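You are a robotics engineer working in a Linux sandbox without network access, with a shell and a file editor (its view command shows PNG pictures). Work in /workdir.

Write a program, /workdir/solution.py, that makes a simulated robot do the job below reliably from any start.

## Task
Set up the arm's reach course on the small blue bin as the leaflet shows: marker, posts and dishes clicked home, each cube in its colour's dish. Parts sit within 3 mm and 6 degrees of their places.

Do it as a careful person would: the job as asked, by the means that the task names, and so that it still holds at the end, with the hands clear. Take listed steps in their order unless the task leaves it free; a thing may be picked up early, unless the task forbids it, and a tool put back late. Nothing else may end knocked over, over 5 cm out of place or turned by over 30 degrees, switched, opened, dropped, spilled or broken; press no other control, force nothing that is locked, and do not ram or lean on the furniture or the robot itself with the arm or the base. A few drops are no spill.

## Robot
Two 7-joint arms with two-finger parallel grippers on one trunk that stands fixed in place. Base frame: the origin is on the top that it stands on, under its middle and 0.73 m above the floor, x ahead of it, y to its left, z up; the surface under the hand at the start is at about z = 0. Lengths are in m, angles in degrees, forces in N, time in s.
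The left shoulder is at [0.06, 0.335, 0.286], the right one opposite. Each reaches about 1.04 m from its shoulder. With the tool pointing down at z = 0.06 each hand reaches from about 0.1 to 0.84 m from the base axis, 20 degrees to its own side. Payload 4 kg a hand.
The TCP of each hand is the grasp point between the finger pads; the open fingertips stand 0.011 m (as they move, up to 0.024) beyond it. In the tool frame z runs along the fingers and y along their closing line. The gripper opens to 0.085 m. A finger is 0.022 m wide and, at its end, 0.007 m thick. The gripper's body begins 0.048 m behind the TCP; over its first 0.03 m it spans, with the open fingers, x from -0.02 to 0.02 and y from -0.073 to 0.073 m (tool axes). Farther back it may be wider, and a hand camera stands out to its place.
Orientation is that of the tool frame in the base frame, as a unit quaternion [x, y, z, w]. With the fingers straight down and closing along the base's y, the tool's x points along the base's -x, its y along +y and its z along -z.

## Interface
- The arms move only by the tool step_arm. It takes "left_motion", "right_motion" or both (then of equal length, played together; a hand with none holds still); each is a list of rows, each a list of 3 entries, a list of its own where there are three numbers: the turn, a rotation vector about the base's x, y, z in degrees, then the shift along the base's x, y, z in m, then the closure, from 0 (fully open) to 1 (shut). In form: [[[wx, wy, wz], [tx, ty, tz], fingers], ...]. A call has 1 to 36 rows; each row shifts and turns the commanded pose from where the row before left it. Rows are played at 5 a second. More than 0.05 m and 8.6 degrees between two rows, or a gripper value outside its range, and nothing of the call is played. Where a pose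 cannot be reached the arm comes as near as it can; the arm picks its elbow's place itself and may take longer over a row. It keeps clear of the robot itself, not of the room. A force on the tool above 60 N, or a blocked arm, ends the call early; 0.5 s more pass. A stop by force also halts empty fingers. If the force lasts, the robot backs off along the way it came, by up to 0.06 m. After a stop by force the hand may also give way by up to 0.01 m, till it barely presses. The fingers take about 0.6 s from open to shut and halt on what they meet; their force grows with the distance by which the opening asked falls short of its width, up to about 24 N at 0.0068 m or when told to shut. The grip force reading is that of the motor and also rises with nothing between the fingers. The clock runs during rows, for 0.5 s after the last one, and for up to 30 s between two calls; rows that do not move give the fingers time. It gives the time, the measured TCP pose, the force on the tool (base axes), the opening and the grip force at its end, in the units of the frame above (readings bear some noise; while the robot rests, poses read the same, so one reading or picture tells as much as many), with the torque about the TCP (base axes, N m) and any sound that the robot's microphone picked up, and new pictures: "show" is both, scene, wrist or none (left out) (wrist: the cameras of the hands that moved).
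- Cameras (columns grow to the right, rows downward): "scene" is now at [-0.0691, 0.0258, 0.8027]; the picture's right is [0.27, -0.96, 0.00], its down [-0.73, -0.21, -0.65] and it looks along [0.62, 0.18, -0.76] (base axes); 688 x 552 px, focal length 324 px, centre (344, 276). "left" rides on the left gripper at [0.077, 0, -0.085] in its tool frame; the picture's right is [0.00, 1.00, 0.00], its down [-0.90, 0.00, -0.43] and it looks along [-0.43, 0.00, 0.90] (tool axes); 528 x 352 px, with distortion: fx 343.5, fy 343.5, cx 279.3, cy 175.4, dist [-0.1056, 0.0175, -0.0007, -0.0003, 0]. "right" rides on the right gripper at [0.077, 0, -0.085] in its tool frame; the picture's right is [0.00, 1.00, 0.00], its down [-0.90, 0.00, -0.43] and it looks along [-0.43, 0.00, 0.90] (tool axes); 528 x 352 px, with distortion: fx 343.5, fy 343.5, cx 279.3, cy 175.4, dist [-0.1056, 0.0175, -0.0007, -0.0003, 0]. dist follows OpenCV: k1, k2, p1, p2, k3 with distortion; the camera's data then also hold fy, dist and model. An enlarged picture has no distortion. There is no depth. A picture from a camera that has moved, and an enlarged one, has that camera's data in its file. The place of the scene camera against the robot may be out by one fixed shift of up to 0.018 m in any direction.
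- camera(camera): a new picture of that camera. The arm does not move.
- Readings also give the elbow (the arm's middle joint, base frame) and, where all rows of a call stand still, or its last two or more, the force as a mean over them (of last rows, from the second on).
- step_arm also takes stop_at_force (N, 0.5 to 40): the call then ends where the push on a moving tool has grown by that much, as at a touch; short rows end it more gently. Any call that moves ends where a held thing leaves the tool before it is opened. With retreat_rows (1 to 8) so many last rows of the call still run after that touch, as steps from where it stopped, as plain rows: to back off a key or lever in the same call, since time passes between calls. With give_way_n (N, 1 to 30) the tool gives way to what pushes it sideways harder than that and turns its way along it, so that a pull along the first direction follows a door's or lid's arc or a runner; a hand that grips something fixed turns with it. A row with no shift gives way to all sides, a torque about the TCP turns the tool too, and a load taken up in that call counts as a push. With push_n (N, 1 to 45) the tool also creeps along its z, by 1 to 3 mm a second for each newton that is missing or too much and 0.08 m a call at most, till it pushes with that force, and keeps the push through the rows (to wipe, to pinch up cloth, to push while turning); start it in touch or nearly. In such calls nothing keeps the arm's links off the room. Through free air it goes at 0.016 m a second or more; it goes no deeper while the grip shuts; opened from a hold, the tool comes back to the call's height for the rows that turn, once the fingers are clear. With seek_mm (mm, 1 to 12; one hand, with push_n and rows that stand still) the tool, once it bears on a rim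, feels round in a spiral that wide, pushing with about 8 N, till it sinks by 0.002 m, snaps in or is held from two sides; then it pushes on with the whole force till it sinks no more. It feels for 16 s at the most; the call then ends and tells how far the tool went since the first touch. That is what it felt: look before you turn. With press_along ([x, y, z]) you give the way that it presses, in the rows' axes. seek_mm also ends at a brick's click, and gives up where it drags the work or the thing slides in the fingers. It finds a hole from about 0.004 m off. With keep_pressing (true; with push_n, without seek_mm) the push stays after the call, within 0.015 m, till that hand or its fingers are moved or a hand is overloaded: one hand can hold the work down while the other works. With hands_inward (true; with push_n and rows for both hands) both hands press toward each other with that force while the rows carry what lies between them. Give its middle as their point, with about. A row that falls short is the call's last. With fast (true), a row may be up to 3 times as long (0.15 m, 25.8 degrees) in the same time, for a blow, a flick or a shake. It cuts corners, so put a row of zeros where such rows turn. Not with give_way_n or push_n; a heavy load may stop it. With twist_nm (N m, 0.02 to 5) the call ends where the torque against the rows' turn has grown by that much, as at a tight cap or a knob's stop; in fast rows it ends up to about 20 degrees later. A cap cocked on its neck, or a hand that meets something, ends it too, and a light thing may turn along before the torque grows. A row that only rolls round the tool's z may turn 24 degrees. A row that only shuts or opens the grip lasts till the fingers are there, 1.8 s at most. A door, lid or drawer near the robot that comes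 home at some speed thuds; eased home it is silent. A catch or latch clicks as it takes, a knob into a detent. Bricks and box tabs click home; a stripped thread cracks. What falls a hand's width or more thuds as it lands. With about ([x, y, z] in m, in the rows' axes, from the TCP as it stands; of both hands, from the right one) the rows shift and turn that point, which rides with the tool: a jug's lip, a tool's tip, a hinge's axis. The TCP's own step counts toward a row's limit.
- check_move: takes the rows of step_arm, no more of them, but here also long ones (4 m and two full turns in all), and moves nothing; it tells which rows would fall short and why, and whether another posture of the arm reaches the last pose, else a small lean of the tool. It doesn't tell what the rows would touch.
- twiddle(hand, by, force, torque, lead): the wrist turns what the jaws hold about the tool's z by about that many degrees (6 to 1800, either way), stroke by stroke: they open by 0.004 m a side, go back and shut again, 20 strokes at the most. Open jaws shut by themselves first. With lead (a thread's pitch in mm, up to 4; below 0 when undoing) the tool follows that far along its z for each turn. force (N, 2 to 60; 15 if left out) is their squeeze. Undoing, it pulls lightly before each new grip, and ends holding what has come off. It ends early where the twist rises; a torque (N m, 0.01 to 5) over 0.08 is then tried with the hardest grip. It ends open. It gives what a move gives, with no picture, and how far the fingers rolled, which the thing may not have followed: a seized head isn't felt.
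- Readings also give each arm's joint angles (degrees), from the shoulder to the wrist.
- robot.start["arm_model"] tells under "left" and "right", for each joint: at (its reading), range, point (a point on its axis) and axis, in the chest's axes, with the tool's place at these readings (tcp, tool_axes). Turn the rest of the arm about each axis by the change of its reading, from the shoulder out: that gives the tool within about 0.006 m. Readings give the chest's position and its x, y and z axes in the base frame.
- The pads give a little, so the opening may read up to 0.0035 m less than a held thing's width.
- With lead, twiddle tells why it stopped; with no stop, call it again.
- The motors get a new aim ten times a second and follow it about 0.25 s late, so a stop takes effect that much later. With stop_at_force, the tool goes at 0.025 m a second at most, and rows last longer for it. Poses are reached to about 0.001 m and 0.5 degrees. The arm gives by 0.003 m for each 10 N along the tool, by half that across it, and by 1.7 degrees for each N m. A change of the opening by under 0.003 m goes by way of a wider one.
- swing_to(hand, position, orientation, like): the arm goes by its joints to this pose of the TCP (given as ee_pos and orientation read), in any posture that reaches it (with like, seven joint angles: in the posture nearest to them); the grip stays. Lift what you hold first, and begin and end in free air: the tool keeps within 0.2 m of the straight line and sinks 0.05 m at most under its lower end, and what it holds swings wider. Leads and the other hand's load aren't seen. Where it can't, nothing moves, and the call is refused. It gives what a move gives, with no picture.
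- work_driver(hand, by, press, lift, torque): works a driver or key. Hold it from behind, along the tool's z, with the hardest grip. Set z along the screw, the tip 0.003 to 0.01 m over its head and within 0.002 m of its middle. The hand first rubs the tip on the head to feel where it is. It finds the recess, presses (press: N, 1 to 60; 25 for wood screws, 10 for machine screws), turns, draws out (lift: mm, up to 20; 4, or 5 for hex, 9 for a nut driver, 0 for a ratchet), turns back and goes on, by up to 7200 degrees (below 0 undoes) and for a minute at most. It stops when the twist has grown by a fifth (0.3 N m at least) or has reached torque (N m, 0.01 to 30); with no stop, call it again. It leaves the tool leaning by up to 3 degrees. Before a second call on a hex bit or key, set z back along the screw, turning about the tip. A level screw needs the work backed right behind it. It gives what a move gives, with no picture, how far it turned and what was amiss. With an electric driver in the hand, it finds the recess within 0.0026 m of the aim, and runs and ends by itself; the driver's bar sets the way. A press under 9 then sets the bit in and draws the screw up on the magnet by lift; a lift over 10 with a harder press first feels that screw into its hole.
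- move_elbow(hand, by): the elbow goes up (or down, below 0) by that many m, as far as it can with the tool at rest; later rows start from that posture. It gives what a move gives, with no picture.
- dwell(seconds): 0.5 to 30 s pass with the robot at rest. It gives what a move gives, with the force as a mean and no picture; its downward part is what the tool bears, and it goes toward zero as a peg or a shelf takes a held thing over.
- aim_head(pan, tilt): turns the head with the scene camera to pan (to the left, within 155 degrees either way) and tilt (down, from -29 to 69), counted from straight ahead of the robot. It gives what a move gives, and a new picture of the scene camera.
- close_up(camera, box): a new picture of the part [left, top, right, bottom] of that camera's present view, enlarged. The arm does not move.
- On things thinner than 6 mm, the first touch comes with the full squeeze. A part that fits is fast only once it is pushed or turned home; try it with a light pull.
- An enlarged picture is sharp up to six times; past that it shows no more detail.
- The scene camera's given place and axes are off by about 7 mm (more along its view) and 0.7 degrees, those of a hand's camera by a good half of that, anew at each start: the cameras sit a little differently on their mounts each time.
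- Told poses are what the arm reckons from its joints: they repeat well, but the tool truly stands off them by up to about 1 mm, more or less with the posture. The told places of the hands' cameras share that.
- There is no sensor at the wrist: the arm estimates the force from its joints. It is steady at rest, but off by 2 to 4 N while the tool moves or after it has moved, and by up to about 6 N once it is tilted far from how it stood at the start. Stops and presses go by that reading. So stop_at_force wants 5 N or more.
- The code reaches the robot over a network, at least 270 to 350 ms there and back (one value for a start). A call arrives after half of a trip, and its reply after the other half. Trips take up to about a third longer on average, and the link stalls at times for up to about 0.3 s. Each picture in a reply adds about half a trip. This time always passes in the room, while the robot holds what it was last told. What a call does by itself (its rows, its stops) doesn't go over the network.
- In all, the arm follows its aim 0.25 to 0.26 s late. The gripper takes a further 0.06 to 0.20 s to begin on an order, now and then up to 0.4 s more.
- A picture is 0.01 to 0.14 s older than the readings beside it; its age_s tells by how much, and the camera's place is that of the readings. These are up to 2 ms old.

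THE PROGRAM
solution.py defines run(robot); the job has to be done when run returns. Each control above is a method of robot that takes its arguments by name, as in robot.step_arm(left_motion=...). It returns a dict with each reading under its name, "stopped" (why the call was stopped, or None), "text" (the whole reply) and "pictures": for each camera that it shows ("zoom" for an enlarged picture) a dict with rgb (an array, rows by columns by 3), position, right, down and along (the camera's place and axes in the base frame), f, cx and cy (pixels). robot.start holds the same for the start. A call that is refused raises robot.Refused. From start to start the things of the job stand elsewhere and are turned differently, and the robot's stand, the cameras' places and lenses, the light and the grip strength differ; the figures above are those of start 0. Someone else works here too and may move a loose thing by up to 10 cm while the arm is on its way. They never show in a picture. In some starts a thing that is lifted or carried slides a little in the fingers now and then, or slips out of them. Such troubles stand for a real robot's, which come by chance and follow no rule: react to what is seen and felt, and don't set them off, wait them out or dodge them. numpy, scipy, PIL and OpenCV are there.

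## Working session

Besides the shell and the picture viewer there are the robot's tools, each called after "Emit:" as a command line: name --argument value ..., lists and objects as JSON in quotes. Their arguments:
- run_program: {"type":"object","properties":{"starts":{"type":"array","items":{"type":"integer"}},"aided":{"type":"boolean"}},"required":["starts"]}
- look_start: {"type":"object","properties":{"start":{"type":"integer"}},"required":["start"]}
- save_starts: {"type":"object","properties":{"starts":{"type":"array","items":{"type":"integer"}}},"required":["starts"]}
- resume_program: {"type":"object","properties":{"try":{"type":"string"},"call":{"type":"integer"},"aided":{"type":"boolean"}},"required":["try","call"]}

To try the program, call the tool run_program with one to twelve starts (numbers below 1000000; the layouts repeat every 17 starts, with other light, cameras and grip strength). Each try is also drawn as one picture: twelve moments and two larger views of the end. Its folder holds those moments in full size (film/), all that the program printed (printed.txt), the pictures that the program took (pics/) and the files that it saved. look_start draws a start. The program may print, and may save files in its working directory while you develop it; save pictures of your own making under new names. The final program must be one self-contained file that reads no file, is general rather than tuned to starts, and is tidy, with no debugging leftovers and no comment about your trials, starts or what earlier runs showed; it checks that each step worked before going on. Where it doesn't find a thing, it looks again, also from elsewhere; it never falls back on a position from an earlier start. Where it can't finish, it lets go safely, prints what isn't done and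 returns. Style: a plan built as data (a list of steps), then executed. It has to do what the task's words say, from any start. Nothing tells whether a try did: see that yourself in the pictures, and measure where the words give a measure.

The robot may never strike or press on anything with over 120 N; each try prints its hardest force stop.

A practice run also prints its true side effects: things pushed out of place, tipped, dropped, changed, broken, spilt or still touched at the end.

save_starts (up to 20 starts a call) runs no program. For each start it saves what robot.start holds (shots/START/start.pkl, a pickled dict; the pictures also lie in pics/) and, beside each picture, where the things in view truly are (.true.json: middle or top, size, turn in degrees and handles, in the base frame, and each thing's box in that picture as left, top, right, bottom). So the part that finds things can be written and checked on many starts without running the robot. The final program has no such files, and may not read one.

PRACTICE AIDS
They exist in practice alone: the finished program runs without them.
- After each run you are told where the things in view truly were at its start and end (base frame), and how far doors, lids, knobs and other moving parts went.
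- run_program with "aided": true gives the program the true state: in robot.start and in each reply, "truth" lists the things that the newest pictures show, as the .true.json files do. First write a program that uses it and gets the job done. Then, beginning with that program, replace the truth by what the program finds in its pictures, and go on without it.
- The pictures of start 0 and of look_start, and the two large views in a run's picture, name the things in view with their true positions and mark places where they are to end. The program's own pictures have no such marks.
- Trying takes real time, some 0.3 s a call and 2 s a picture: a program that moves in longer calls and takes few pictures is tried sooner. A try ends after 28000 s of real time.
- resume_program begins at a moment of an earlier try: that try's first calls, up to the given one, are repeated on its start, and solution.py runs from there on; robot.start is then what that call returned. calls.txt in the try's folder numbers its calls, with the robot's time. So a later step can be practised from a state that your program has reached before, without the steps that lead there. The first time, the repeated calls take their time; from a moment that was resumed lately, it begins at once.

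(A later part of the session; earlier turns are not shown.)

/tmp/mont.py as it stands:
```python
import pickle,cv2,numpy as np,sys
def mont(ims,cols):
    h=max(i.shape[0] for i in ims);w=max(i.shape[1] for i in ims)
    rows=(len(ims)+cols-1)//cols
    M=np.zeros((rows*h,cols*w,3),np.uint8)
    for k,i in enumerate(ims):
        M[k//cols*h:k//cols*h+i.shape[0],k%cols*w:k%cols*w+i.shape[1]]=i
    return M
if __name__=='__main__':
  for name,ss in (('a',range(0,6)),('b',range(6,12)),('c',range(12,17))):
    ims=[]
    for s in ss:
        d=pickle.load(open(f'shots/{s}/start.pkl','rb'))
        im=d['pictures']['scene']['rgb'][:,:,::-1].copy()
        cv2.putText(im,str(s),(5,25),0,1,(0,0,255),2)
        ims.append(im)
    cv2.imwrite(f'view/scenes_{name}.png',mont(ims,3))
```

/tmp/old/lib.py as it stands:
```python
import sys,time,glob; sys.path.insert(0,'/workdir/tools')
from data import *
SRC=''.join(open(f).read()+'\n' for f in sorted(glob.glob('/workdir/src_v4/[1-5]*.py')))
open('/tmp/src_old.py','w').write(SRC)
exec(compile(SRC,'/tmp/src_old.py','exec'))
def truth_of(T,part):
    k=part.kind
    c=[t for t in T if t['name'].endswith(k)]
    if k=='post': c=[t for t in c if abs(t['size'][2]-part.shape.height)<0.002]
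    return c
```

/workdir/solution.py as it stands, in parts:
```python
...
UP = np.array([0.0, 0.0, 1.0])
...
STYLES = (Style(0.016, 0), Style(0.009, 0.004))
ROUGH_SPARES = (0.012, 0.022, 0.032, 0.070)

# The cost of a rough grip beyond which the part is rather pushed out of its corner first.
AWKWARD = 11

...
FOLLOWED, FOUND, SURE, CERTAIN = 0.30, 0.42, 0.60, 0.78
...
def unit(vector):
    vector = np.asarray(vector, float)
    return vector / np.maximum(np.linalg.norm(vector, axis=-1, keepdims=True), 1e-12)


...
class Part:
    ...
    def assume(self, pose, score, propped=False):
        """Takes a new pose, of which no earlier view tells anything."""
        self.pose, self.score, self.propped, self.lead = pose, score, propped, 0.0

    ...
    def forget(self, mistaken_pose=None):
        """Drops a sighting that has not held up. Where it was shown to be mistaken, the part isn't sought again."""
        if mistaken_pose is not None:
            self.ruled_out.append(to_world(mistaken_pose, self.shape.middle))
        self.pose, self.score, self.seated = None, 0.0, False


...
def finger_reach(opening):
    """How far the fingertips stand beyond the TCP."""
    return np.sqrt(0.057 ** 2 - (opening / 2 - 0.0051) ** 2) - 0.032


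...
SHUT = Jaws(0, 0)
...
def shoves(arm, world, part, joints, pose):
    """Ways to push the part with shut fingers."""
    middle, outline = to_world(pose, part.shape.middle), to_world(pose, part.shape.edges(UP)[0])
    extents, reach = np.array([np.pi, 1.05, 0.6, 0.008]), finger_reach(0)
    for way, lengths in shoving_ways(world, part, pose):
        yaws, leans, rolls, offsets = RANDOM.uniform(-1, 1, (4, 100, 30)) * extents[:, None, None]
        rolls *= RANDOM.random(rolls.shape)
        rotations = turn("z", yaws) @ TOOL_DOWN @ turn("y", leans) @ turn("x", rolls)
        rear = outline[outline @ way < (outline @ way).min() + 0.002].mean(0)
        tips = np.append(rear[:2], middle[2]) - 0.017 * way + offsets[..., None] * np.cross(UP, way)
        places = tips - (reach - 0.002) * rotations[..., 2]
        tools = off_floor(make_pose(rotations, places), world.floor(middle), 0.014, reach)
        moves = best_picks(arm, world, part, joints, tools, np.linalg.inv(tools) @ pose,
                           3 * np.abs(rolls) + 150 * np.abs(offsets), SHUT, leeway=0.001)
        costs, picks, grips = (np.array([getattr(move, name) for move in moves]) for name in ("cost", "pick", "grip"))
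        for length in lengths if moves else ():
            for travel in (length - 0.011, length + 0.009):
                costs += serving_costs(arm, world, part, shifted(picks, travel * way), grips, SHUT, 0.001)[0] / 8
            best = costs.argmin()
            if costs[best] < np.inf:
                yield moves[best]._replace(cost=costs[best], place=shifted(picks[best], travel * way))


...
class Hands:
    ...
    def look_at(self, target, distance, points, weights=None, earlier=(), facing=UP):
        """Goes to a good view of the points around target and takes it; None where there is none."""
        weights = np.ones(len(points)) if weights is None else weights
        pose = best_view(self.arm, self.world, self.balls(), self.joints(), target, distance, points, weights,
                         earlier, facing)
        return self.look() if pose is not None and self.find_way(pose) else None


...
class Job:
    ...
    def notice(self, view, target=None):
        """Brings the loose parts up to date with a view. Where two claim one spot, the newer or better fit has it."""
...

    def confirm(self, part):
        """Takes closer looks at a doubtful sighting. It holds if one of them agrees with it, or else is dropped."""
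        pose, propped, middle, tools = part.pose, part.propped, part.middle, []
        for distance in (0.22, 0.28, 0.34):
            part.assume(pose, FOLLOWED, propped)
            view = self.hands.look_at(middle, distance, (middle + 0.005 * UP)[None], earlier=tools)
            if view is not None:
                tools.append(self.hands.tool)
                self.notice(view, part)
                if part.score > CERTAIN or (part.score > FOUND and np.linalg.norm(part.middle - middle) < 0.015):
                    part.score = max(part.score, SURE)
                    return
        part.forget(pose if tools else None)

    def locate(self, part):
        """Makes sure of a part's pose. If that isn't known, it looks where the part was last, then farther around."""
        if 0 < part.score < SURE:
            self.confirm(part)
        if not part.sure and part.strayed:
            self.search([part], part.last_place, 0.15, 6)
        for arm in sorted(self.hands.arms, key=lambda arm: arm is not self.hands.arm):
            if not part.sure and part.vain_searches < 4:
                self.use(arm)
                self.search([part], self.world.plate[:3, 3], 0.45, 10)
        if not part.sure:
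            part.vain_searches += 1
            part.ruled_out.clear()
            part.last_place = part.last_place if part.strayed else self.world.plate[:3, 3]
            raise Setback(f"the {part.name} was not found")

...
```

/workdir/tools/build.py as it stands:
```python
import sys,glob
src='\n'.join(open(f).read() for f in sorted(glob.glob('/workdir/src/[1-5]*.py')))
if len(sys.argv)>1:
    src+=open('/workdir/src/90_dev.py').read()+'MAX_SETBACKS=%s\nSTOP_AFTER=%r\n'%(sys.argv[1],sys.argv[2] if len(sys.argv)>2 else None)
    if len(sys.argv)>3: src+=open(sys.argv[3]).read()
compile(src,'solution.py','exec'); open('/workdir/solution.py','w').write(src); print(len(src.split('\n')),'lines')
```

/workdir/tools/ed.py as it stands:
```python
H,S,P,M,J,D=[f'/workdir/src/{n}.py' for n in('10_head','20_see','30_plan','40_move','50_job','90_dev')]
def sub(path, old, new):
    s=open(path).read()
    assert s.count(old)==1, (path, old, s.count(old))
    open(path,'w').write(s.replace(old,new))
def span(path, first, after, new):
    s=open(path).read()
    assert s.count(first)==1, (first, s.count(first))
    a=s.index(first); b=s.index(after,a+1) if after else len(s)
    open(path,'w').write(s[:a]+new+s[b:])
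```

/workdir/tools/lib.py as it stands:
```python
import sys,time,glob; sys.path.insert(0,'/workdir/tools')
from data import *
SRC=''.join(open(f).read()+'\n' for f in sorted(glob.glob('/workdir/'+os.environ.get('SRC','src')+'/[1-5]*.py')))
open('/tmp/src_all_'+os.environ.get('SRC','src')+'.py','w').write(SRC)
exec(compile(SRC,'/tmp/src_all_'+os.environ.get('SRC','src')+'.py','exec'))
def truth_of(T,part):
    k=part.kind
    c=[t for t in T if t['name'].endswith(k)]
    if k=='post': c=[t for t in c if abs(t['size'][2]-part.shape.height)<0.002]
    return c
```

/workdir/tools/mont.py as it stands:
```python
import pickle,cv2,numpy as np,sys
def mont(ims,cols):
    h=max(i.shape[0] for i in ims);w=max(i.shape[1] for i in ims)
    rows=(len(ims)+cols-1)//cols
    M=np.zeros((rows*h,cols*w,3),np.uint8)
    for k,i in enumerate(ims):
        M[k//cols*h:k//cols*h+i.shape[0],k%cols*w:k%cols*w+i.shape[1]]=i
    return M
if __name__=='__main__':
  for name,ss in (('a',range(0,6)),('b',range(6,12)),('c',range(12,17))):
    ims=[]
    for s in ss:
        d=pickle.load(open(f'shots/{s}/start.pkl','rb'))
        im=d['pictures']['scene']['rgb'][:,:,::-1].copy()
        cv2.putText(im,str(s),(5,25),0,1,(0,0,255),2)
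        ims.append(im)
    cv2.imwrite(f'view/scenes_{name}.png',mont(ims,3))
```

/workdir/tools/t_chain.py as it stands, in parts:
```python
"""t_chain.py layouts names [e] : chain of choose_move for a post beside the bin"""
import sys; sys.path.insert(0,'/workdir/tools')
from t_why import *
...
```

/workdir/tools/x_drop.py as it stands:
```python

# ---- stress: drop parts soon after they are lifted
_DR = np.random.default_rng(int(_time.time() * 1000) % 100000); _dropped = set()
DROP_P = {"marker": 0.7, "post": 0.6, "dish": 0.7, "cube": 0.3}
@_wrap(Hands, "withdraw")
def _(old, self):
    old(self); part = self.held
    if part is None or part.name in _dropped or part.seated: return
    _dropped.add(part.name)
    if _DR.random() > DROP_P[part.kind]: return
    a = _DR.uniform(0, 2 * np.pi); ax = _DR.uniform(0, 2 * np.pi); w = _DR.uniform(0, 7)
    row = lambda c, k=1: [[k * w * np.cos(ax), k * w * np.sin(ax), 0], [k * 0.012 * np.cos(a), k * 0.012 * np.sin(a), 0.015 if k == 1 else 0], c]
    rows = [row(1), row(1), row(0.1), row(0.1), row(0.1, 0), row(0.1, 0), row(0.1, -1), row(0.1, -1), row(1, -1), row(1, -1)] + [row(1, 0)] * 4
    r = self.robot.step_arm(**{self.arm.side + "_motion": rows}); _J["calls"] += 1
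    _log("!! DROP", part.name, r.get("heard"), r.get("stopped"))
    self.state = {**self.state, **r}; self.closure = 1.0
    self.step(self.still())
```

View /workdir/view/a.png

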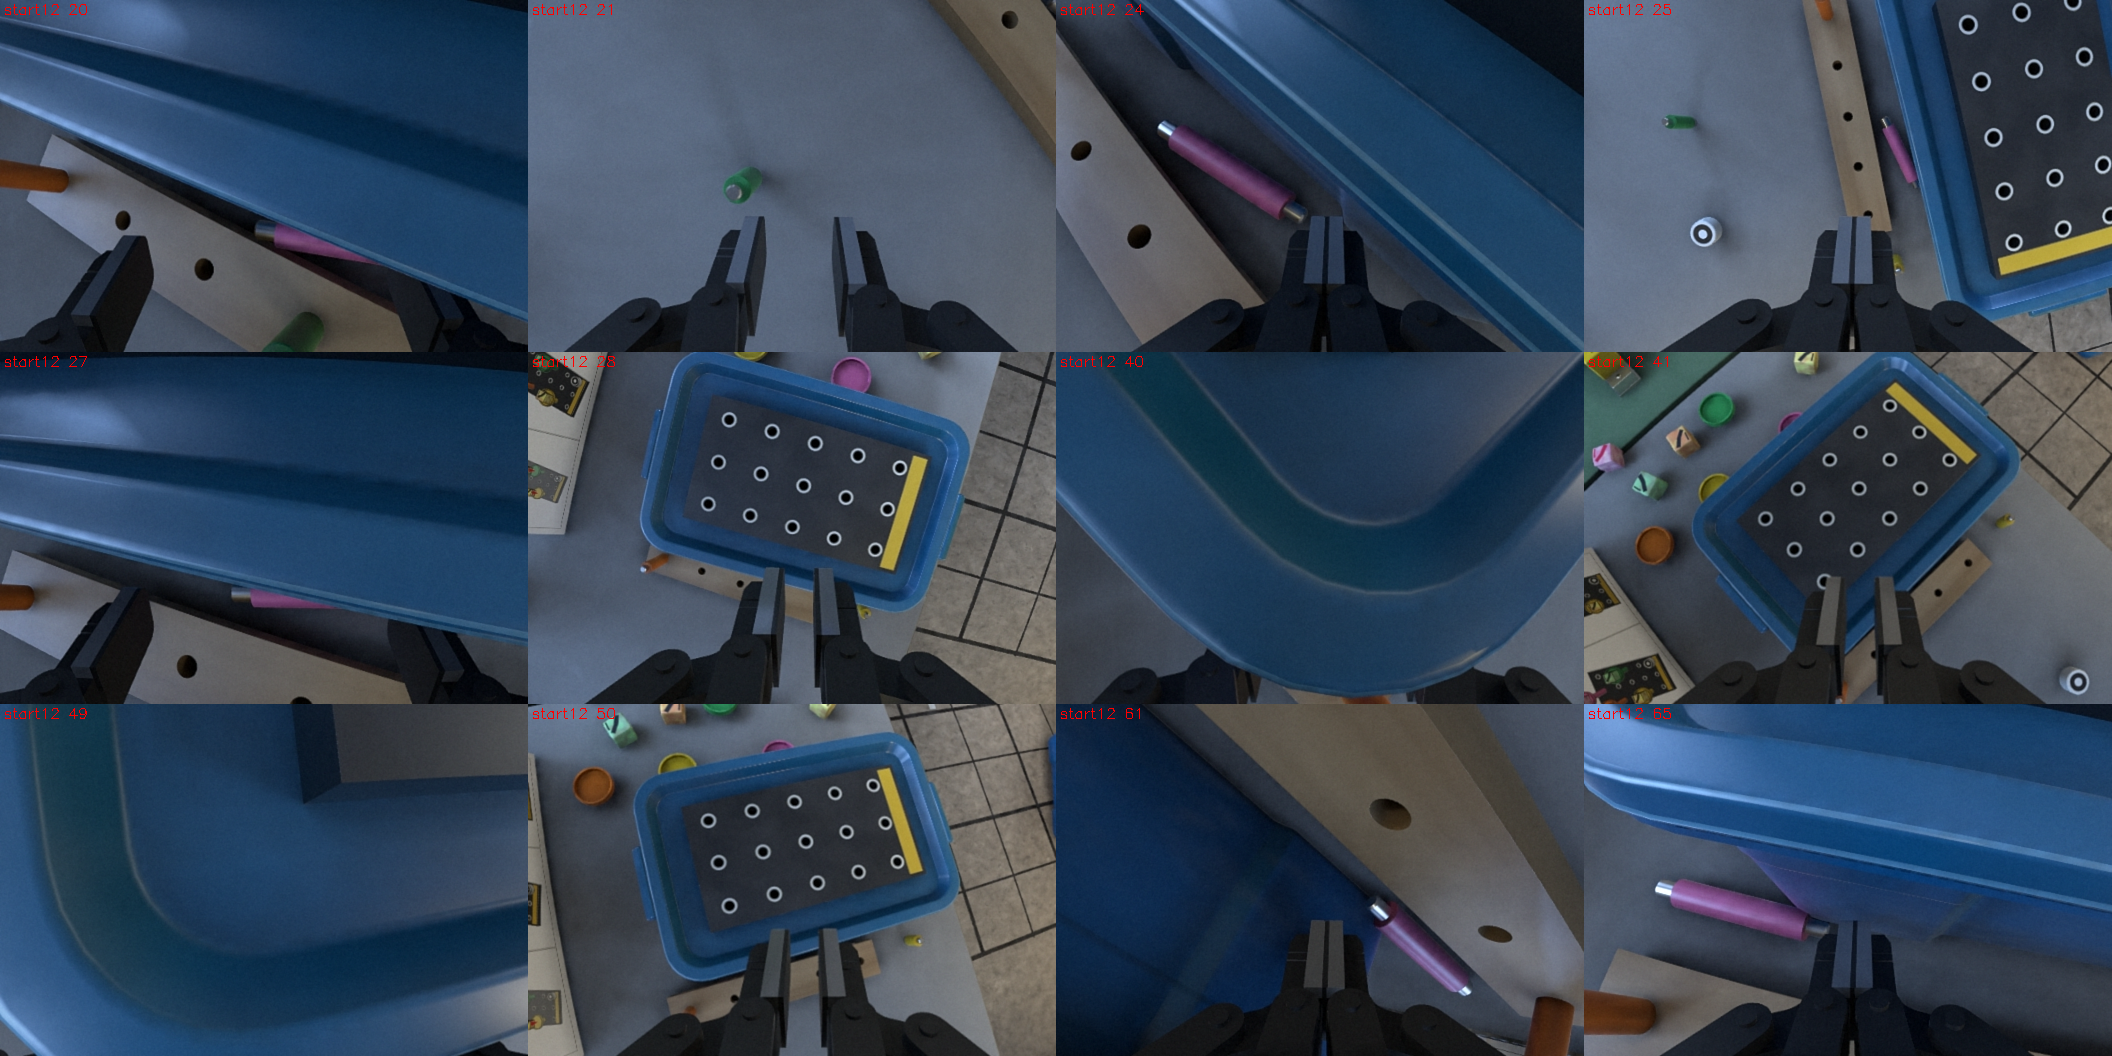

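```bash
cd /workdir && OMP_NUM_THREADS=1 python3 tools/lk.py view/a.png 4 1 025_start5 73 74 75 76 77 78 83 84 85 112 113 114; for f in runs/02[135]_start*/log.txt; do grep -v 'plate True\|plate False\|noted\|pushed\|  look\|aim ok' $f | awk -v f=$f '/ move .*SIDE/{m=$0; on=1; next} /REPLAN/{on=0} on&&/closed/{c=$0; getline; print m, "|", c, "|", $0; on=0}' ; done | grep -v 'spare16\|spare9' | sed 's/ cpu[0-9]*//; s/SIDE \[[^]]*\]//; s/ err.*//' | awk '{$1="";print}' | cut -c1-190 | sort -k7,7 | head -70
```

```text
 move orange post left lean-123 cost4.7 spare12 tilt 90->90 | 597.6 closed 0.0151 24.0 [0.8, 1.4, 4.0] | 613.9 confirm? orange post s0.30 at[0.296, 0.057, 0.008]
 move orange post left lean44 cost6.5 spare12 tilt 90->90 | 672.9 closed 0.0147 30.6 [-0.2, -4.1, 0.8] | 689.6 confirm? orange post s0.30 at[0.306, 0.105, 0.007]
 move orange post left lean67 cost5.1 spare12 tilt 90->90 | 1005.9 closed 0.0151 43.0 [-0.1, 1.4, 1.6] | 1022.3 confirm? orange post s0.30 at[0.283, 0.158, 0.008]
 move pink post left lean-111 cost5.2 spare12 tilt 90->90 | 171.3 closed 0.0148 37.9 [1.0, -1.0, 0.1] | 173.8 LOST pink post score0.87
 move pink post left lean-29 cost5.6 spare12 tilt 0->0 | 220.4 closed 0.0147 30.6 [-2.5, -1.1, -0.2] | 235.9 confirm? pink post s0.30 at[0.353, 0.048, 0.046]
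 move pink post left lean-74 cost4.5 spare12 tilt 90->90 | 184.2 closed 0.0149 40.2 [0.1, 0.1, 0.3] | 200.2 confirm? pink post s0.30 at[0.315, 0.082, 0.008]
 move pink post left lean-80 cost5.2 spare12 tilt 90->90 | 511.8 closed 0.0144 30.7 [1.7, -0.2, 1.2] | 528.2 confirm? pink post s0.30 at[0.342, 0.091, 0.008]
 move pink post left lean139 cost4.7 spare12 tilt 160->160 propped | 167.7 closed 0.0148 43.4 [1.7, -0.7, 1.6] | 186.2 confirm? pink post s0.30 at[0.389, 0.005, 0.044]
 move pink post right lean-107 cost5.0 spare12 tilt 90->90 | 619.2 closed 0.0152 37.9 [-1.1, -0.3, 4.3] | 639.1 confirm? pink post s0.30 at[0.292, 0.061, 0.008]
 move orange post left lean54 cost8.3 spare22 tilt 90->90 | 963.5 closed 0.013 42.7 [-3.3, -1.2, 1.9] | 964.8 LOST orange post score0.87
 move pink post left lean-111 cost5.3 spare22 tilt 90->90 | 373.7 closed 0.0148 42.7 [0.1, 4.2, 2.5] | 378.2 LOST pink post score0.92
 move pink post left lean-114 cost10.1 spare22 tilt 90->90 | 309.5 closed 0.0 33.0 [-0.6, 0.4, 8.5] | 309.5 LOST pink post score0.90
 move pink post left lean-115 cost5.8 spare22 tilt 90->90 | 428.6 closed 0.0152 22.7 [1.4, 0.8, 5.1] | 444.7 confirm? pink post s0.30 at[0.274, 0.121, 0.008]
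 move pink post left lean59 cost7.0 spare22 tilt 90->90 | 223.5 closed 0.0151 23.6 [1.0, 1.3, 5.3] | 240.8 confirm? pink post s0.30 at[0.275, -0.051, 0.007]
 move pink post left lean82 cost4.8 spare22 tilt 90->90 | 329.1 closed 0.0149 39.9 [-0.3, 1.4, 0.5] | 347.4 confirm? pink post s0.30 at[0.252, 0.019, 0.008]
 move pink post right lean113 cost8.9 spare22 tilt 90->90 | 459.2 closed 0.0144 37.7 [0.2, -1.9, 6.0] | 477.9 confirm? pink post s0.30 at[0.335, 0.019, 0.008]
 move pink post left lean-113 cost6.7 spare32 tilt 90->90 | 394.9 closed 0.0159 24.0 [0.8, -0.7, 2.1] | 412.1 confirm? pink post s0.30 at[0.315, 0.036, 0.008]
 move pink post right lean125 cost14.6 spare32 tilt 90->90 | 431.5 closed 0.0 29.9 [0.3, -0.1, 7.4] | 431.5 LOST pink post score0.87
 move green post left lean-38 cost3.0 spare61 tilt 90->90 | 1587.6 closed 0.064 39.5 [1.0, 1.7, -0.3] | 1603.4 confirm? green post s0.30 at[0.314, 0.081, 0.008]
 move orange post left lean-44 cost9.4 spare70 tilt 90->90 | 926.4 closed 0.0 33.0 [0.6, -1.1, 22.3] | 926.4 LOST orange post score0.83
 move pink post left lean11 cost11.6 spare70 tilt 90->90 | 194.3 closed 0.0111 34.7 [-1.0, 1.7, -0.4] | 212.1 confirm? pink post s0.30 at[0.314, 0.082, 0.007]
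 move pink post left lean37 cost13.2 spare70 tilt 90->90 | 285.2 closed 0.0 32.3 [-0.3, 0.8, -2.1] | 285.2 LOST pink post score0.88
 move pink post right lean164 cost14.4 spare70 tilt 90->90 | 515.9 closed 0.0 32.2 [0.8, 1.4, 1.4] | 515.9 LOST pink post score0.73
```

View /workdir/view/a.png

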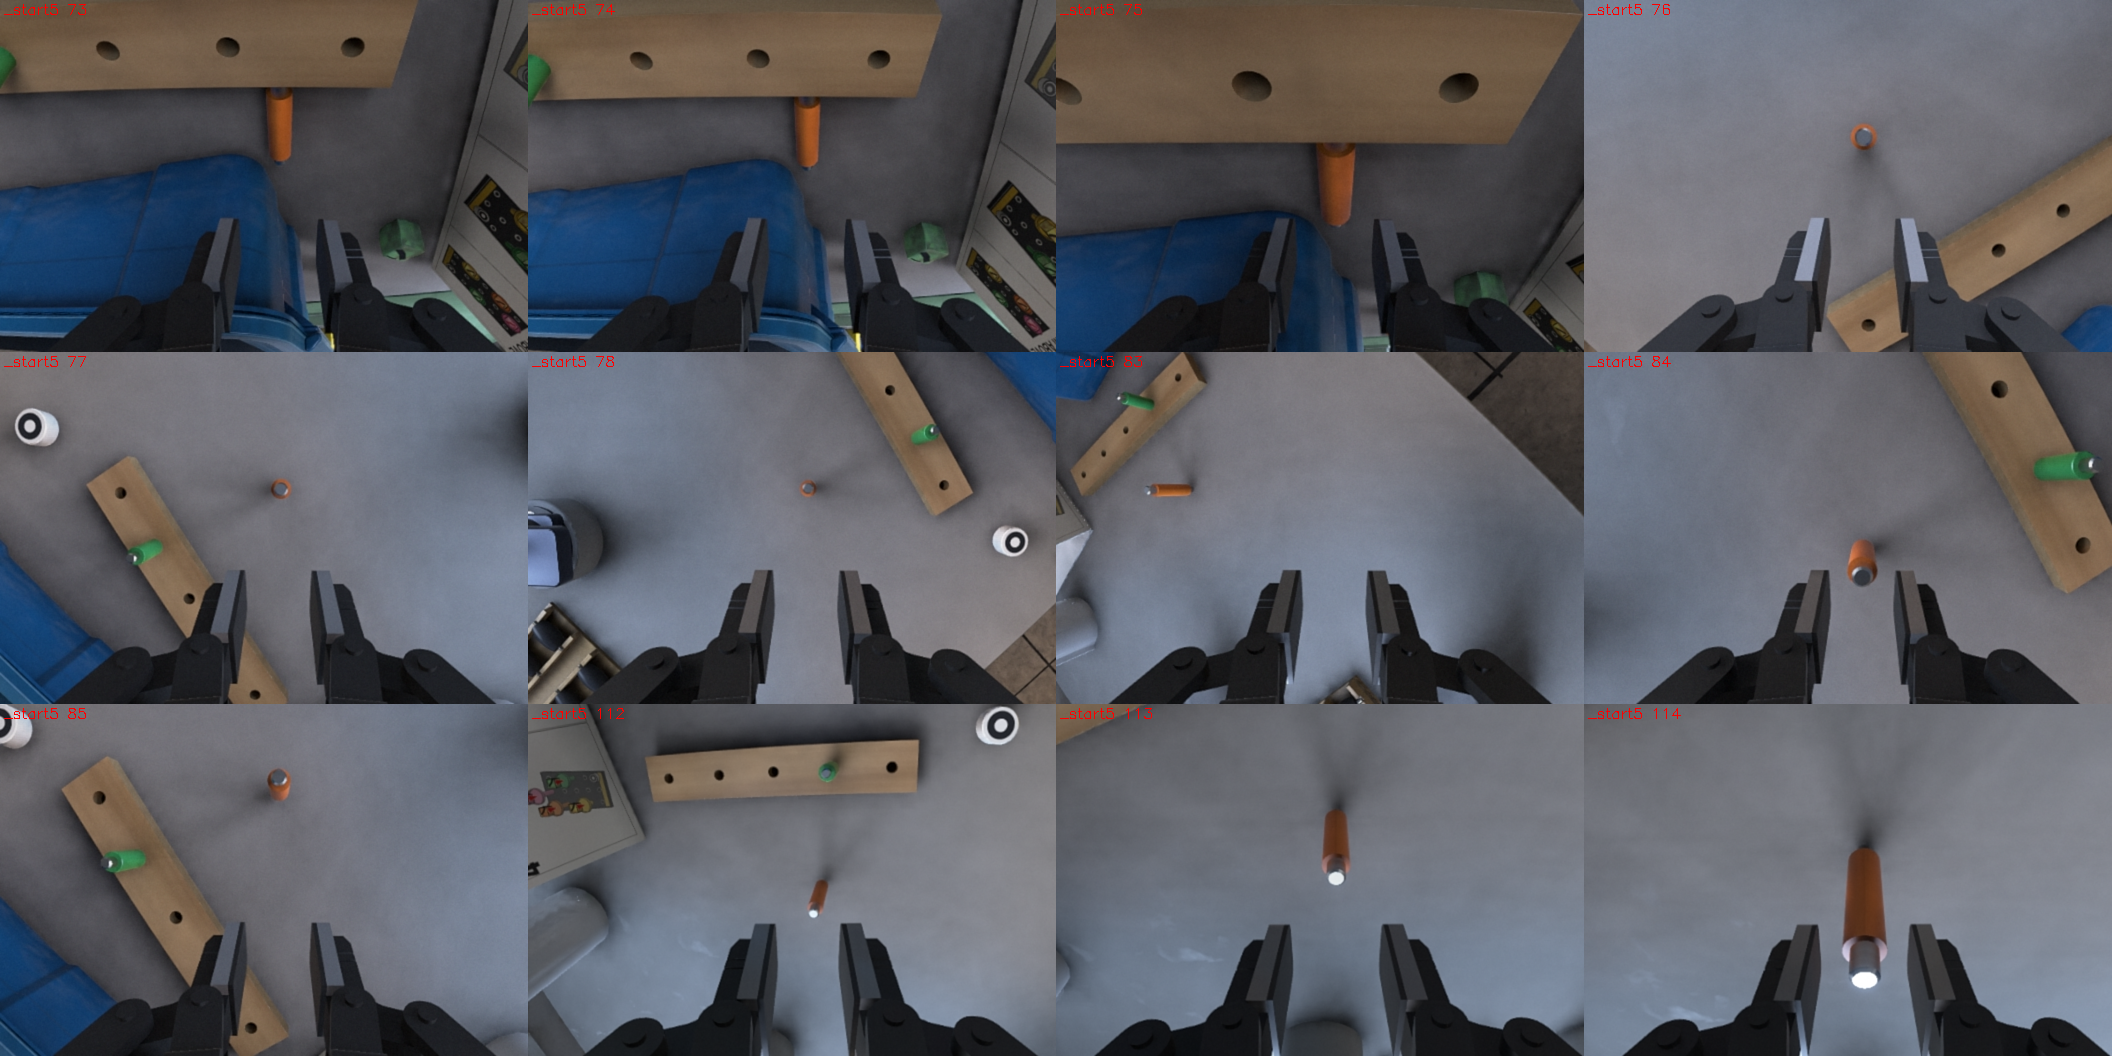

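```bash
cd /workdir && cat > /tmp/e3.py <<'EOF'
import sys; sys.path.insert(0,'/workdir/tools')
from ed import *
sub(H,'ROUGH_SPARES = (0.012, 0.022, 0.032, 0.070)','ROUGH_SPARES = (0.012, 0.022, 0.032)')
sub(H,'AWKWARD = 11','AWKWARD = 10')
sub(P,'extents, reach = np.array([np.pi, 1.05, 0.6, 0.008]), finger_reach(0)','extents, reach = np.array([np.pi, 1.05, 0.6, 0.006]), finger_reach(0)')
sub(P,'3 * np.abs(rolls) + 150 * np.abs(offsets), SHUT','3 * np.abs(rolls) + 300 * np.abs(offsets), SHUT')
span(J,'    def confirm(self, part):','    def locate(','''    def confirm(self, part):
        """Looks at a doubtful sighting from above and from two sides. It holds if one view agrees, or is dropped."""
        pose, propped, middle, looked = part.pose, part.propped, part.middle, False
        for distance, side in ((0.22, 0), (0.26, 1), (0.32, -1)):
            part.assume(pose, FOLLOWED, propped)
            facing = unit(UP + side * self.world.plate[:3, 1])
            view = self.hands.look_at(middle, distance, (middle + 0.005 * UP)[None], facing=facing)
            if view is not None:
                looked = True
                self.notice(view, part)
                if part.score > CERTAIN or (part.score > FOUND and np.linalg.norm(part.middle - middle) < 0.015):
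                    part.score = max(part.score, SURE)
                    return
        part.forget(pose if looked else None)

''')
EOF
python3 /tmp/e3.py && python3 tools/build.py && awk 'length>120' solution.py; cat tools/t_chain.py | head -60
```

```text
2223 lines
"""t_chain.py layouts names [e] : chain of choose_move for a post beside the bin"""
import sys; sys.path.insert(0,'/workdir/tools')
from t_why import *
rng=np.random.default_rng(0)
def rolled(W,p,ang,y,dirn):
    hx=to_local(W.plate,W.holder.pose[:3,3])[0]; sg=np.sign(hx); x=sg*(abs(hx)-0.024+0.09)/2; last=None
    R=W.plate[:3,:3]@turn('z',np.radians(90+ang))@turn('y',np.pi/2)
    for k in range(80):
        c=to_world(W.plate,[x-sg*dirn*k*0.001,y,0]); c[2]=0; pose=resting_pose(p.shape,R,c)
        if gap(W.things(without=p),to_world(pose,p.shape.edges(UP)[0])).min()<0: break
        last=pose
    return last
for s in eval(sys.argv[1]):
  for name in sys.argv[2].split(','):
    J,k=setup(s,name+' post'); W=J.world; H=J.hands; p=W.parts[name+' post']
    W.table_spots += [*to_world(W.plate, [(x * 0.08, y * 0.14, 0) for x in (-1, 1) for y in (-1, 1)]), *(arm.shoulder for arm in H.arms)]
    for q in W.parts.values():
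        if q.kind=="post" and q is not p and len(sys.argv)>3: q.pose=W.goal(q); q.home=True
    out=[]; t0=time.time()
    for ang,y,dirn in ((0,0.0,1),(17,0.06,1),(-17,-0.06,1),(30,0.0,1),(5,0.03,-1)):
        pose=rolled(W,p,ang+180*rng.integers(2),y,dirn)
        if pose is None: out.append('-'); continue
        o=''
        for k in range(4):
            p.pose=pose; p.score=.9
            try: m=J.choose_move(p)
            except Setback: o+='X'; break
            if m.jaws==SHUT:
                d=(m.place-m.pick)[:3,3]; dl=d@W.plate[:3,:3]; o+='S(%d,%d|%.0f)'%(dl[0]*100,dl[1]*100,m.cost); pose=shifted(pose,d-0.009*unit(d)); continue
            up=tilt_of(m.place@m.grip)<60
            o+=('o' if up else 'e' if m.jaws.shut>0.03 else 'r')+'%.0f'%m.cost; break
        out.append(o)
    print(s,name,round(to_local(W.plate,W.holder.pose[:3,3])[0],3),' '.join(out),'%.0fs'%(time.time()-t0),flush=True)
```

```bash
cd /workdir && (OMP_NUM_THREADS=1 timeout 400 python3 tools/t_chain.py "[12,0]" pink e > /tmp/p1.txt 2>&1 & OMP_NUM_THREADS=1 timeout 400 python3 tools/t_chain.py "[12,16]" orange > /tmp/p2.txt 2>&1; wait); cat /tmp/p1.txt /tmp/p2.txt; python3 tools/build.py 30 none tools/x_drop.py
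```

```text
12 pink -0.159 S(0,19|13)r11 S(0,-19|4)r10 r10 - S(0,11|9)S(0,3|6)r9 26s
0 pink -0.182 S(0,19|10)r6 S(0,-19|2)r10 S(0,23|2)o7 r9 S(0,7|1)S(0,3|3)r8 35s
12 orange -0.159 S(0,7|10)X X S(0,-3|9)S(0,-3|7)r9 S(0,7|8)X S(0,3|4)S(0,3|9)X 32s
16 orange -0.162 X X X - S(0,7|7)S(0,7|6)r12 17s
2393 lines
```

Emit:
run_program --starts '[3,9,10,14]' --aided true

```text
start 3: the program ran to its end; ended at 935 s after 414 calls; force stops 0; side effects: none; picture: runs/026_start3/film.png
truly, at the start (base frame, m): target cube middle [0.376, 0.312, 0.016], turned -13.0 degrees; target cube middle [0.02, 0.136, 0.016], turned 114.0 degrees; target cube middle [0.292, 0.337, 0.016], turned -112.0 degrees; target cube middle [0.09, 0.223, 0.016], turned 173.0 degrees; start marker middle [0.117, -0.18, 0.015], turned -49.0 degrees; target post middle [0.107, -0.117, 0.025], turned 33.0 degrees; target dish middle [0.175, 0.367, 0.012], turned -145.0 degrees; target post middle [0.355, -0.105, 0.038], turned 91.0 degrees; target dish middle [0.462, 0.286, 0.012], turned 92.0 degrees; target post middle [0.181, -0.109, 0.045], turned 91.0 degrees; target dish middle [0.193, 0.268, 0.012], turned 114.0 degrees; target post middle [0.297, -0.106, 0.052], turned 91.0 degrees; target dish middle [0.366, 0.232, 0.012], turned 84.0 degrees; peg plate middle [0.258, 0.08, 0.125], turned 90.0 degrees; small bin lid middle [0.255, 0.08, 0.119], turned 90.0 degrees; small bin middle [0.255, 0.08, 0.063], turned 90.0 degrees
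truly, at the end (base frame, m): target cube middle [0.302, 0.034, 0.194], turned -90.0 degrees; target cube middle [0.258, 0.123, 0.209], turned 0.0 degrees; target cube middle [0.212, 0.033, 0.222], turned 180.0 degrees; target cube middle [0.165, 0.078, 0.237], turned 90.0 degrees; start marker middle [0.348, 0.122, 0.136], turned 148.0 degrees; target post middle [0.302, 0.033, 0.146], turned 33.0 degrees; target dish middle [0.302, 0.032, 0.173], turned -131.0 degrees; target post middle [0.256, 0.123, 0.153], turned 92.0 degrees; target dish middle [0.256, 0.123, 0.187], turned 93.0 degrees; target post middle [0.21, 0.033, 0.16], turned 122.0 degrees; target dish middle [0.21, 0.033, 0.201], turned 115.0 degrees; target post middle [0.164, 0.078, 0.167], turned 60.0 degrees; target dish middle [0.164, 0.079, 0.215], turned 12.0 degrees; wheel roller middle [0.143, -0.597, 0.02], turned 90.0 degrees; wheel roller middle [0.143, -0.649, 0.02], turned 90.0 degrees; power plug middle [0.247, 0.589, 0.008], turned 90.0 degrees
put in the start marker: the start marker slipped out of the fingers
put in the pink dish: the pink dish slipped out of the fingers
The course is set up.

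start 9: the program ran to its end; ended at 1208 s after 531 calls; force stops 0; side effects: none; picture: runs/026_start9/film.png
truly, at the start (base frame, m): target cube middle [0.612, 0.618, 0.016], turned 42.0 degrees; target cube middle [0.555, 0.562, 0.016], turned 54.0 degrees; target cube middle [0.868, 0.376, 0.016], turned 16.0 degrees; target cube middle [0.496, 0.53, 0.016], turned 26.0 degrees; start marker middle [0.528, 0.055, 0.015], turned -120.0 degrees; target post middle [0.371, 0.072, 0.025], turned -110.0 degrees; target dish middle [0.75, 0.473, 0.012], turned 44.0 degrees; target post middle [0.432, 0.129, 0.038], turned 43.0 degrees; target dish middle [0.824, 0.308, 0.012], turned -107.0 degrees; target post middle [0.314, 0.257, 0.045], turned 43.0 degrees; target dish middle [0.655, 0.437, 0.012], turned -16.0 degrees; target post middle [0.393, 0.171, 0.052], turned 43.0 degrees; target dish middle [0.73, 0.365, 0.012], turned 149.0 degrees; peg plate middle [0.557, 0.263, 0.125], turned 45.0 degrees; post holder middle [0.393, 0.171, 0.009], turned 43.0 degrees; small bin lid middle [0.555, 0.265, 0.119], turned 45.0 degrees
truly, at the end (base frame, m): target cube middle [0.557, 0.199, 0.194], turned 46.0 degrees; target cube middle [0.587, 0.293, 0.209], turned 45.0 degrees; target cube middle [0.491, 0.262, 0.223], turned -45.0 degrees; target cube middle [0.489, 0.327, 0.237], turned 46.0 degrees; start marker middle [0.652, 0.23, 0.136], turned -105.0 degrees; target post middle [0.556, 0.198, 0.146], turned -56.0 degrees; target dish middle [0.556, 0.198, 0.173], turned 35.0 degrees; target post middle [0.586, 0.294, 0.153], turned 15.0 degrees; target dish middle [0.586, 0.294, 0.187], turned -92.0 degrees; target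 post middle [0.491, 0.262, 0.16], turned 38.0 degrees; target dish middle [0.491, 0.262, 0.201], turned 64.0 degrees; target post middle [0.489, 0.327, 0.167], turned 158.0 degrees; target dish middle [0.489, 0.327, 0.215], turned 88.0 degrees; course leaflet middle [0.232, 0.575, 0.133], turned 28.0 degrees
put in the yellow post: the yellow post slipped out of the fingers
put in the green post: the green post slipped out of the fingers
put in the orange post: the orange post slipped out of the fingers
put in the pink post: the pink post slipped out of the fingers
put in the yellow dish: the yellow dish slipped out of the fingers
put in the orange dish: the orange dish slipped out of the fingers
put in the green cube: the green cube slipped out of the fingers
put in the orange cube: the orange cube slipped out of the fingers
The course is set up.

start 10: the program ran to its end; ended at 992 s after 462 calls; force stops 0; side effects: none; picture: runs/026_start10/film.png
truly, at the start (base frame, m): target cube middle [0.788, 0.49, 0.016], turned -87.0 degrees; target cube middle [0.676, 0.476, 0.016], turned 131.0 degrees; target cube middle [0.728, 0.514, 0.016], turned 151.0 degrees; target cube middle [0.517, 0.674, 0.016], turned 0.0 degrees; start marker middle [0.439, 0.032, 0.016], turned 130.0 degrees; target post middle [0.371, 0.103, 0.025], turned -127.0 degrees; target dish middle [0.703, 0.377, 0.012], turned 66.0 degrees; target post middle [0.44, 0.114, 0.038], turned 39.0 degrees; target dish middle [0.606, 0.512, 0.012], turned 145.0 degrees; target post middle [0.332, 0.251, 0.045], turned 39.0 degrees; target dish middle [0.432, 0.552, 0.012], turned 30.0 degrees; target post middle [0.404, 0.16, 0.052], turned 39.0 degrees; target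 dish middle [0.8, 0.402, 0.012], turned -42.0 degrees; course leaflet middle [0.207, 0.597, 0.133], turned 59.0 degrees; post holder middle [0.404, 0.16, 0.009], turned 39.0 degrees; peg plate middle [0.522, 0.298, 0.125], turned 45.0 degrees
truly, at the end (base frame, m): target cube middle [0.521, 0.235, 0.194], turned -135.0 degrees; target cube middle [0.552, 0.331, 0.209], turned 135.0 degrees; target cube middle [0.457, 0.299, 0.222], turned 135.0 degrees; target cube middle [0.456, 0.363, 0.237], turned -46.0 degrees; start marker middle [0.617, 0.265, 0.136], turned -125.0 degrees; target post middle [0.521, 0.234, 0.146], turned -166.0 degrees; target dish middle [0.521, 0.233, 0.173], turned 125.0 degrees; target post middle [0.552, 0.33, 0.153], turned 47.0 degrees; target dish middle [0.553, 0.33, 0.187], turned 121.0 degrees; target post middle [0.456, 0.299, 0.16], turned 38.0 degrees; target dish middle [0.456, 0.298, 0.201], turned 15.0 degrees; target post middle [0.456, 0.363, 0.167], turned 39.0 degrees; target dish middle [0.456, 0.363, 0.215], turned 33.0 degrees; course leaflet middle [0.207, 0.597, 0.133], turned 59.0 degrees
put in the start marker: the start marker slipped out of the fingers
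put in the yellow post: the yellow post slipped out of the fingers
put in the green post: the green post slipped out of the fingers
put in the yellow dish: the yellow dish slipped out of the fingers
put in the green cube: the green cube slipped out of the fingers
The course is set up.

start 14: the program ran to its end; ended at 4330 s after 1049 calls; force stops 0; side effects: course marker on the floor; picture: runs/026_start14/film.png
truly, at the start (base frame, m): target cube middle [0.779, 0.29, 0.016], turned -116.0 degrees; target cube middle [0.597, 0.454, 0.016], turned 78.0 degrees; target cube middle [0.861, 0.377, 0.016], turned -103.0 degrees; start marker middle [0.474, 0.011, 0.016], turned -86.0 degrees; target post middle [0.531, -0.003, 0.007], turned -128.0 degrees; target dish middle [0.715, 0.356, 0.012], turned -153.0 degrees; target post middle [0.431, 0.127, 0.038], turned 37.0 degrees; target dish middle [0.881, 0.268, 0.012], turned 118.0 degrees; target post middle [0.326, 0.266, 0.045], turned 37.0 degrees; target dish middle [0.491, 0.461, 0.012], turned -125.0 degrees; target post middle [0.396, 0.173, 0.052], turned 37.0 degrees; target dish middle [0.774, 0.409, 0.012], turned 51.0 degrees; post holder middle [0.396, 0.173, 0.009], turned 37.0 degrees; peg plate middle [0.592, 0.228, 0.125], turned 45.0 degrees; small bin lid middle [0.59, 0.23, 0.119], turned 45.0 degrees; small bin middle [0.59, 0.23, 0.063], turned 45.0 degrees
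truly, at the end (base frame, m): target cube middle [0.593, 0.164, 0.194], turned -134.0 degrees; target cube middle [0.623, 0.26, 0.209], turned 136.0 degrees; target cube middle [0.527, 0.228, 0.223], turned -133.0 degrees; target cube middle [0.525, 0.292, 0.237], turned 46.0 degrees; start marker middle [0.924, -3.242, -0.714], turned 119.0 degrees; target post middle [0.593, 0.164, 0.146], turned -124.0 degrees; target dish middle [0.593, 0.164, 0.173], turned -141.0 degrees; target post middle [0.623, 0.26, 0.153], turned 23.0 degrees; target dish middle [0.623, 0.26, 0.187], turned -159.0 degrees; target post middle [0.527, 0.227, 0.16], turned 68.0 degrees; target dish middle [0.527, 0.228, 0.201], turned -124.0 degrees; target post middle [0.525, 0.292, 0.167], turned 83.0 degrees; target dish middle [0.525, 0.292, 0.215], turned 65.0 degrees; course leaflet middle [0.368, 0.593, 0.133], turned 53.0 degrees
put in the start marker: the start marker slipped out of the fingers
put in the start marker: the start marker cannot be reached
put in the start marker: the start marker was not found
put in the start marker: the start marker cannot be reached
put in the start marker: the start marker was not found
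put in the start marker: the start marker was not found
put in the start marker: the start marker cannot be reached
put in the yellow dish: the yellow dish slipped out of the fingers
put in the green dish: the green dish slipped out of the fingers
put in the orange cube: the orange cube slipped out of the fingers
put in the start marker: the start marker was not found
put in the start marker: the start marker was not found
put in the start marker: the start marker cannot be reached
put in the start marker: the start marker was not found
put in the start marker: the start marker was not found
put in the start marker: the start marker cannot be reached
Not done: start marker
```

```bash
cd /workdir; F() { grep -v 'plate True\|plate False\|noted\|pushed\|closed 0.0 \|== toss\|aim ok\| sits\| base ' runs/026_start$1/log.txt; }; F 14 | awk '/look/{l=$2; next} {print $0, l}' | sed 's/ cpu[0-9]*//; s/ lean-*[0-9]*//; s/ err\[[^]]*\]//' | cut -c1-150 | grep -i 'marker\|DROP' | head -150
```

```text
 101.3 parts [('post holder', 0.72, [0.4, 0.17, 0.01, 0]), ('start marker', 0.66, [0.48, 0.01, 0.02, 90]), ('yellow post', 0.68, [0.53, -0.0, 0.01, 90
 101.3 == put in the start marker #27 look009
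 101.3  move start marker left cost6.5 spare9 SIDE [ 0.34 -0.01  0.03] tilt 90->0 look009
 132.6 !! DROP start marker None None look011
 136.5    LOST start marker score0.83 look011
 136.5 !! SETBACK the start marker slipped out of the fingers look011
 311.0   confirm? start marker s0.62 at[0.819, 0.626, 0.016] tilt90.0/90 look027
 344.1   confirm: start marker s0.60 at[0.817, 0.626, 0.016] tilt90.0/90 look030
 344.1  move start marker left cost3.6 spare16 SIDE [0.81 0.51 0.04] tilt 90->0 look030
 358.4    LOST start marker score0.60 look031
 412.5   confirm? start marker s0.48 at[0.834, 0.744, 0.03] tilt117.0/90 look036
 442.9   confirm: start marker s0.00 nopose look038
 452.9   confirm? start marker s0.55 at[0.822, 0.614, 0.016] tilt90.0/90 look039
 485.4   confirm: start marker s0.60 at[0.82, 0.62, 0.016] tilt90.0/90 look042
 485.4  move start marker left cost7.3 spare11 SIDE [0.82 0.5  0.03] tilt 90->90 look042
 509.1    LOST start marker score0.60 look043
 509.1   confirm? start marker s0.44 at[0.819, 0.626, 0.016] tilt90.0/90 look043
 539.2   confirm: start marker s0.60 at[0.818, 0.621, 0.013] tilt115.1/90 look046
 539.2  move start marker left cost6.1 spare16 SIDE [0.65 0.55 0.04] tilt 115->90 propped look046
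 553.0    LOST start marker score0.60 look047
 553.0   confirm? start marker s0.54 at[0.997, 0.646, 0.023] tilt166.0/90 look047
 575.0   confirm: start marker s0.60 at[1.003, 0.646, 0.023] tilt127.6/90 look048
 575.0 !! SETBACK the start marker cannot be reached look048
 610.1   confirm? start marker s0.53 at[0.829, 0.614, 0.016] tilt90.0/90 look051
 640.0   confirm: start marker s0.00 nopose look054
 698.6   confirm? start marker s0.48 at[0.252, -0.207, 0.017] tilt96.6/90 look059
 730.7   confirm: start marker s0.00 nopose look062
 789.9   confirm? start marker s0.54 at[0.941, 0.187, 0.022] tilt102.0/90 look066
 822.6   confirm: start marker s0.00 nopose look069
1036.8 !! SETBACK the start marker was not found look088
1088.2   confirm? start marker s0.63 at[0.819, 0.743, 0.021] tilt60.8/90 look093
1088.2   confirm: start marker s0.00 nopose look093
1306.2   confirm? start marker s0.57 at[0.822, 0.154, 0.027] tilt96.0/90 look110
1343.5   confirm: start marker s0.00 nopose look113
1399.1   confirm? start marker s0.56 at[0.828, 0.612, 0.049] tilt94.2/90 look117
1409.7   confirm: start marker s0.77 at[0.825, 0.613, 0.049] tilt99.4/90 look118
1409.7  move start marker left cost6.9 spare9 SIDE [0.74 0.66 0.04] tilt 99->0 propped look118
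1428.1    LOST start marker score0.77 look119
1428.1   confirm? start marker s0.45 at[0.995, 0.654, 0.018] tilt8.9/90 look119
1445.8   confirm: start marker s0.60 at[1.002, 0.646, 0.025] tilt125.9/90 look120
1445.8 !! SETBACK the start marker cannot be reached look120
1461.8 == put in the start marker #300 look121
1580.7   confirm? start marker s0.48 at[0.917, 0.038, 0.014] tilt54.3/90 look132
1610.6   confirm: start marker s0.00 nopose look135
1655.1   confirm? start marker s0.47 at[0.175, 0.479, 0.016] tilt90.0/90 look138
1708.5   confirm: start marker s0.00 nopose look141
1841.7   confirm? start marker s0.51 at[0.767, 0.33, 0.018] tilt135.1/90 look151
1852.5   confirm: start marker s0.00 nopose look152
1876.8 !! SETBACK the start marker was not found look154
2143.0   confirm? start marker s0.57 at[0.803, 0.64, 0.014] tilt47.0/90 look175
2172.4   confirm: start marker s0.00 nopose look178
2208.7 !! SETBACK the start marker was not found look181
2235.0   confirm? start marker s0.44 at[0.49, 0.616, 0.024] tilt91.4/90 look184
2266.2   confirm: start marker s0.00 nopose look187
2277.0   confirm? start marker s0.53 at[0.991, 0.64, 0.022] tilt54.3/90 look188
2290.4   confirm: start marker s0.61 at[0.994, 0.637, 0.02] tilt54.4/90 look189
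2290.4    LOST start marker score0.61 look189
2290.4 !! SETBACK the start marker cannot be reached look189
2731.3 !! DROP yellow dish None None look228
2903.5 !! DROP green dish thud None look246
3254.0 !! DROP orange cube thud None look287
3353.0 == put in the start marker #869 look303
3353.0  move start marker left cost7.1 spare-32 SHOVE [-0.08  0.    0.  ] look303
3367.5  move start marker left cost7.6 spare11 SIDE [0.55 0.49 0.04] tilt 121->121 propped look304
3383.4  move start marker left cost6.3 spare-32 SHOVE [-0.04  0.    0.  ] look305
3433.6    LOST start marker score0.62 look307
3627.3   confirm? start marker s0.61 at[1.149, 0.365, 0.025] tilt130.3/90 look321
3644.9   confirm: start marker s0.00 nopose look323
3807.0 !! SETBACK the start marker was not found look335
3908.0 !! SETBACK the start marker was not found look342
3978.1   confirm? start marker s0.44 at[0.19, 0.481, 0.022] tilt102.0/90 look347
4010.0   confirm: start marker s0.60 at[0.188, 0.477, 0.021] tilt116.8/90 look349
4010.0 !! SETBACK the start marker cannot be reached look349
4034.6 == put in the start marker #995 look351
4118.2 !! SETBACK the start marker was not found look357
4215.2 !! SETBACK the start marker was not found look364
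4272.6   confirm? start marker s0.43 at[0.19, 0.48, 0.023] tilt101.7/90 look369
4303.9   confirm: start marker s0.60 at[0.188, 0.476, 0.022] tilt116.8/90 look371
4303.9 !! SETBACK the start marker cannot be reached look371
```

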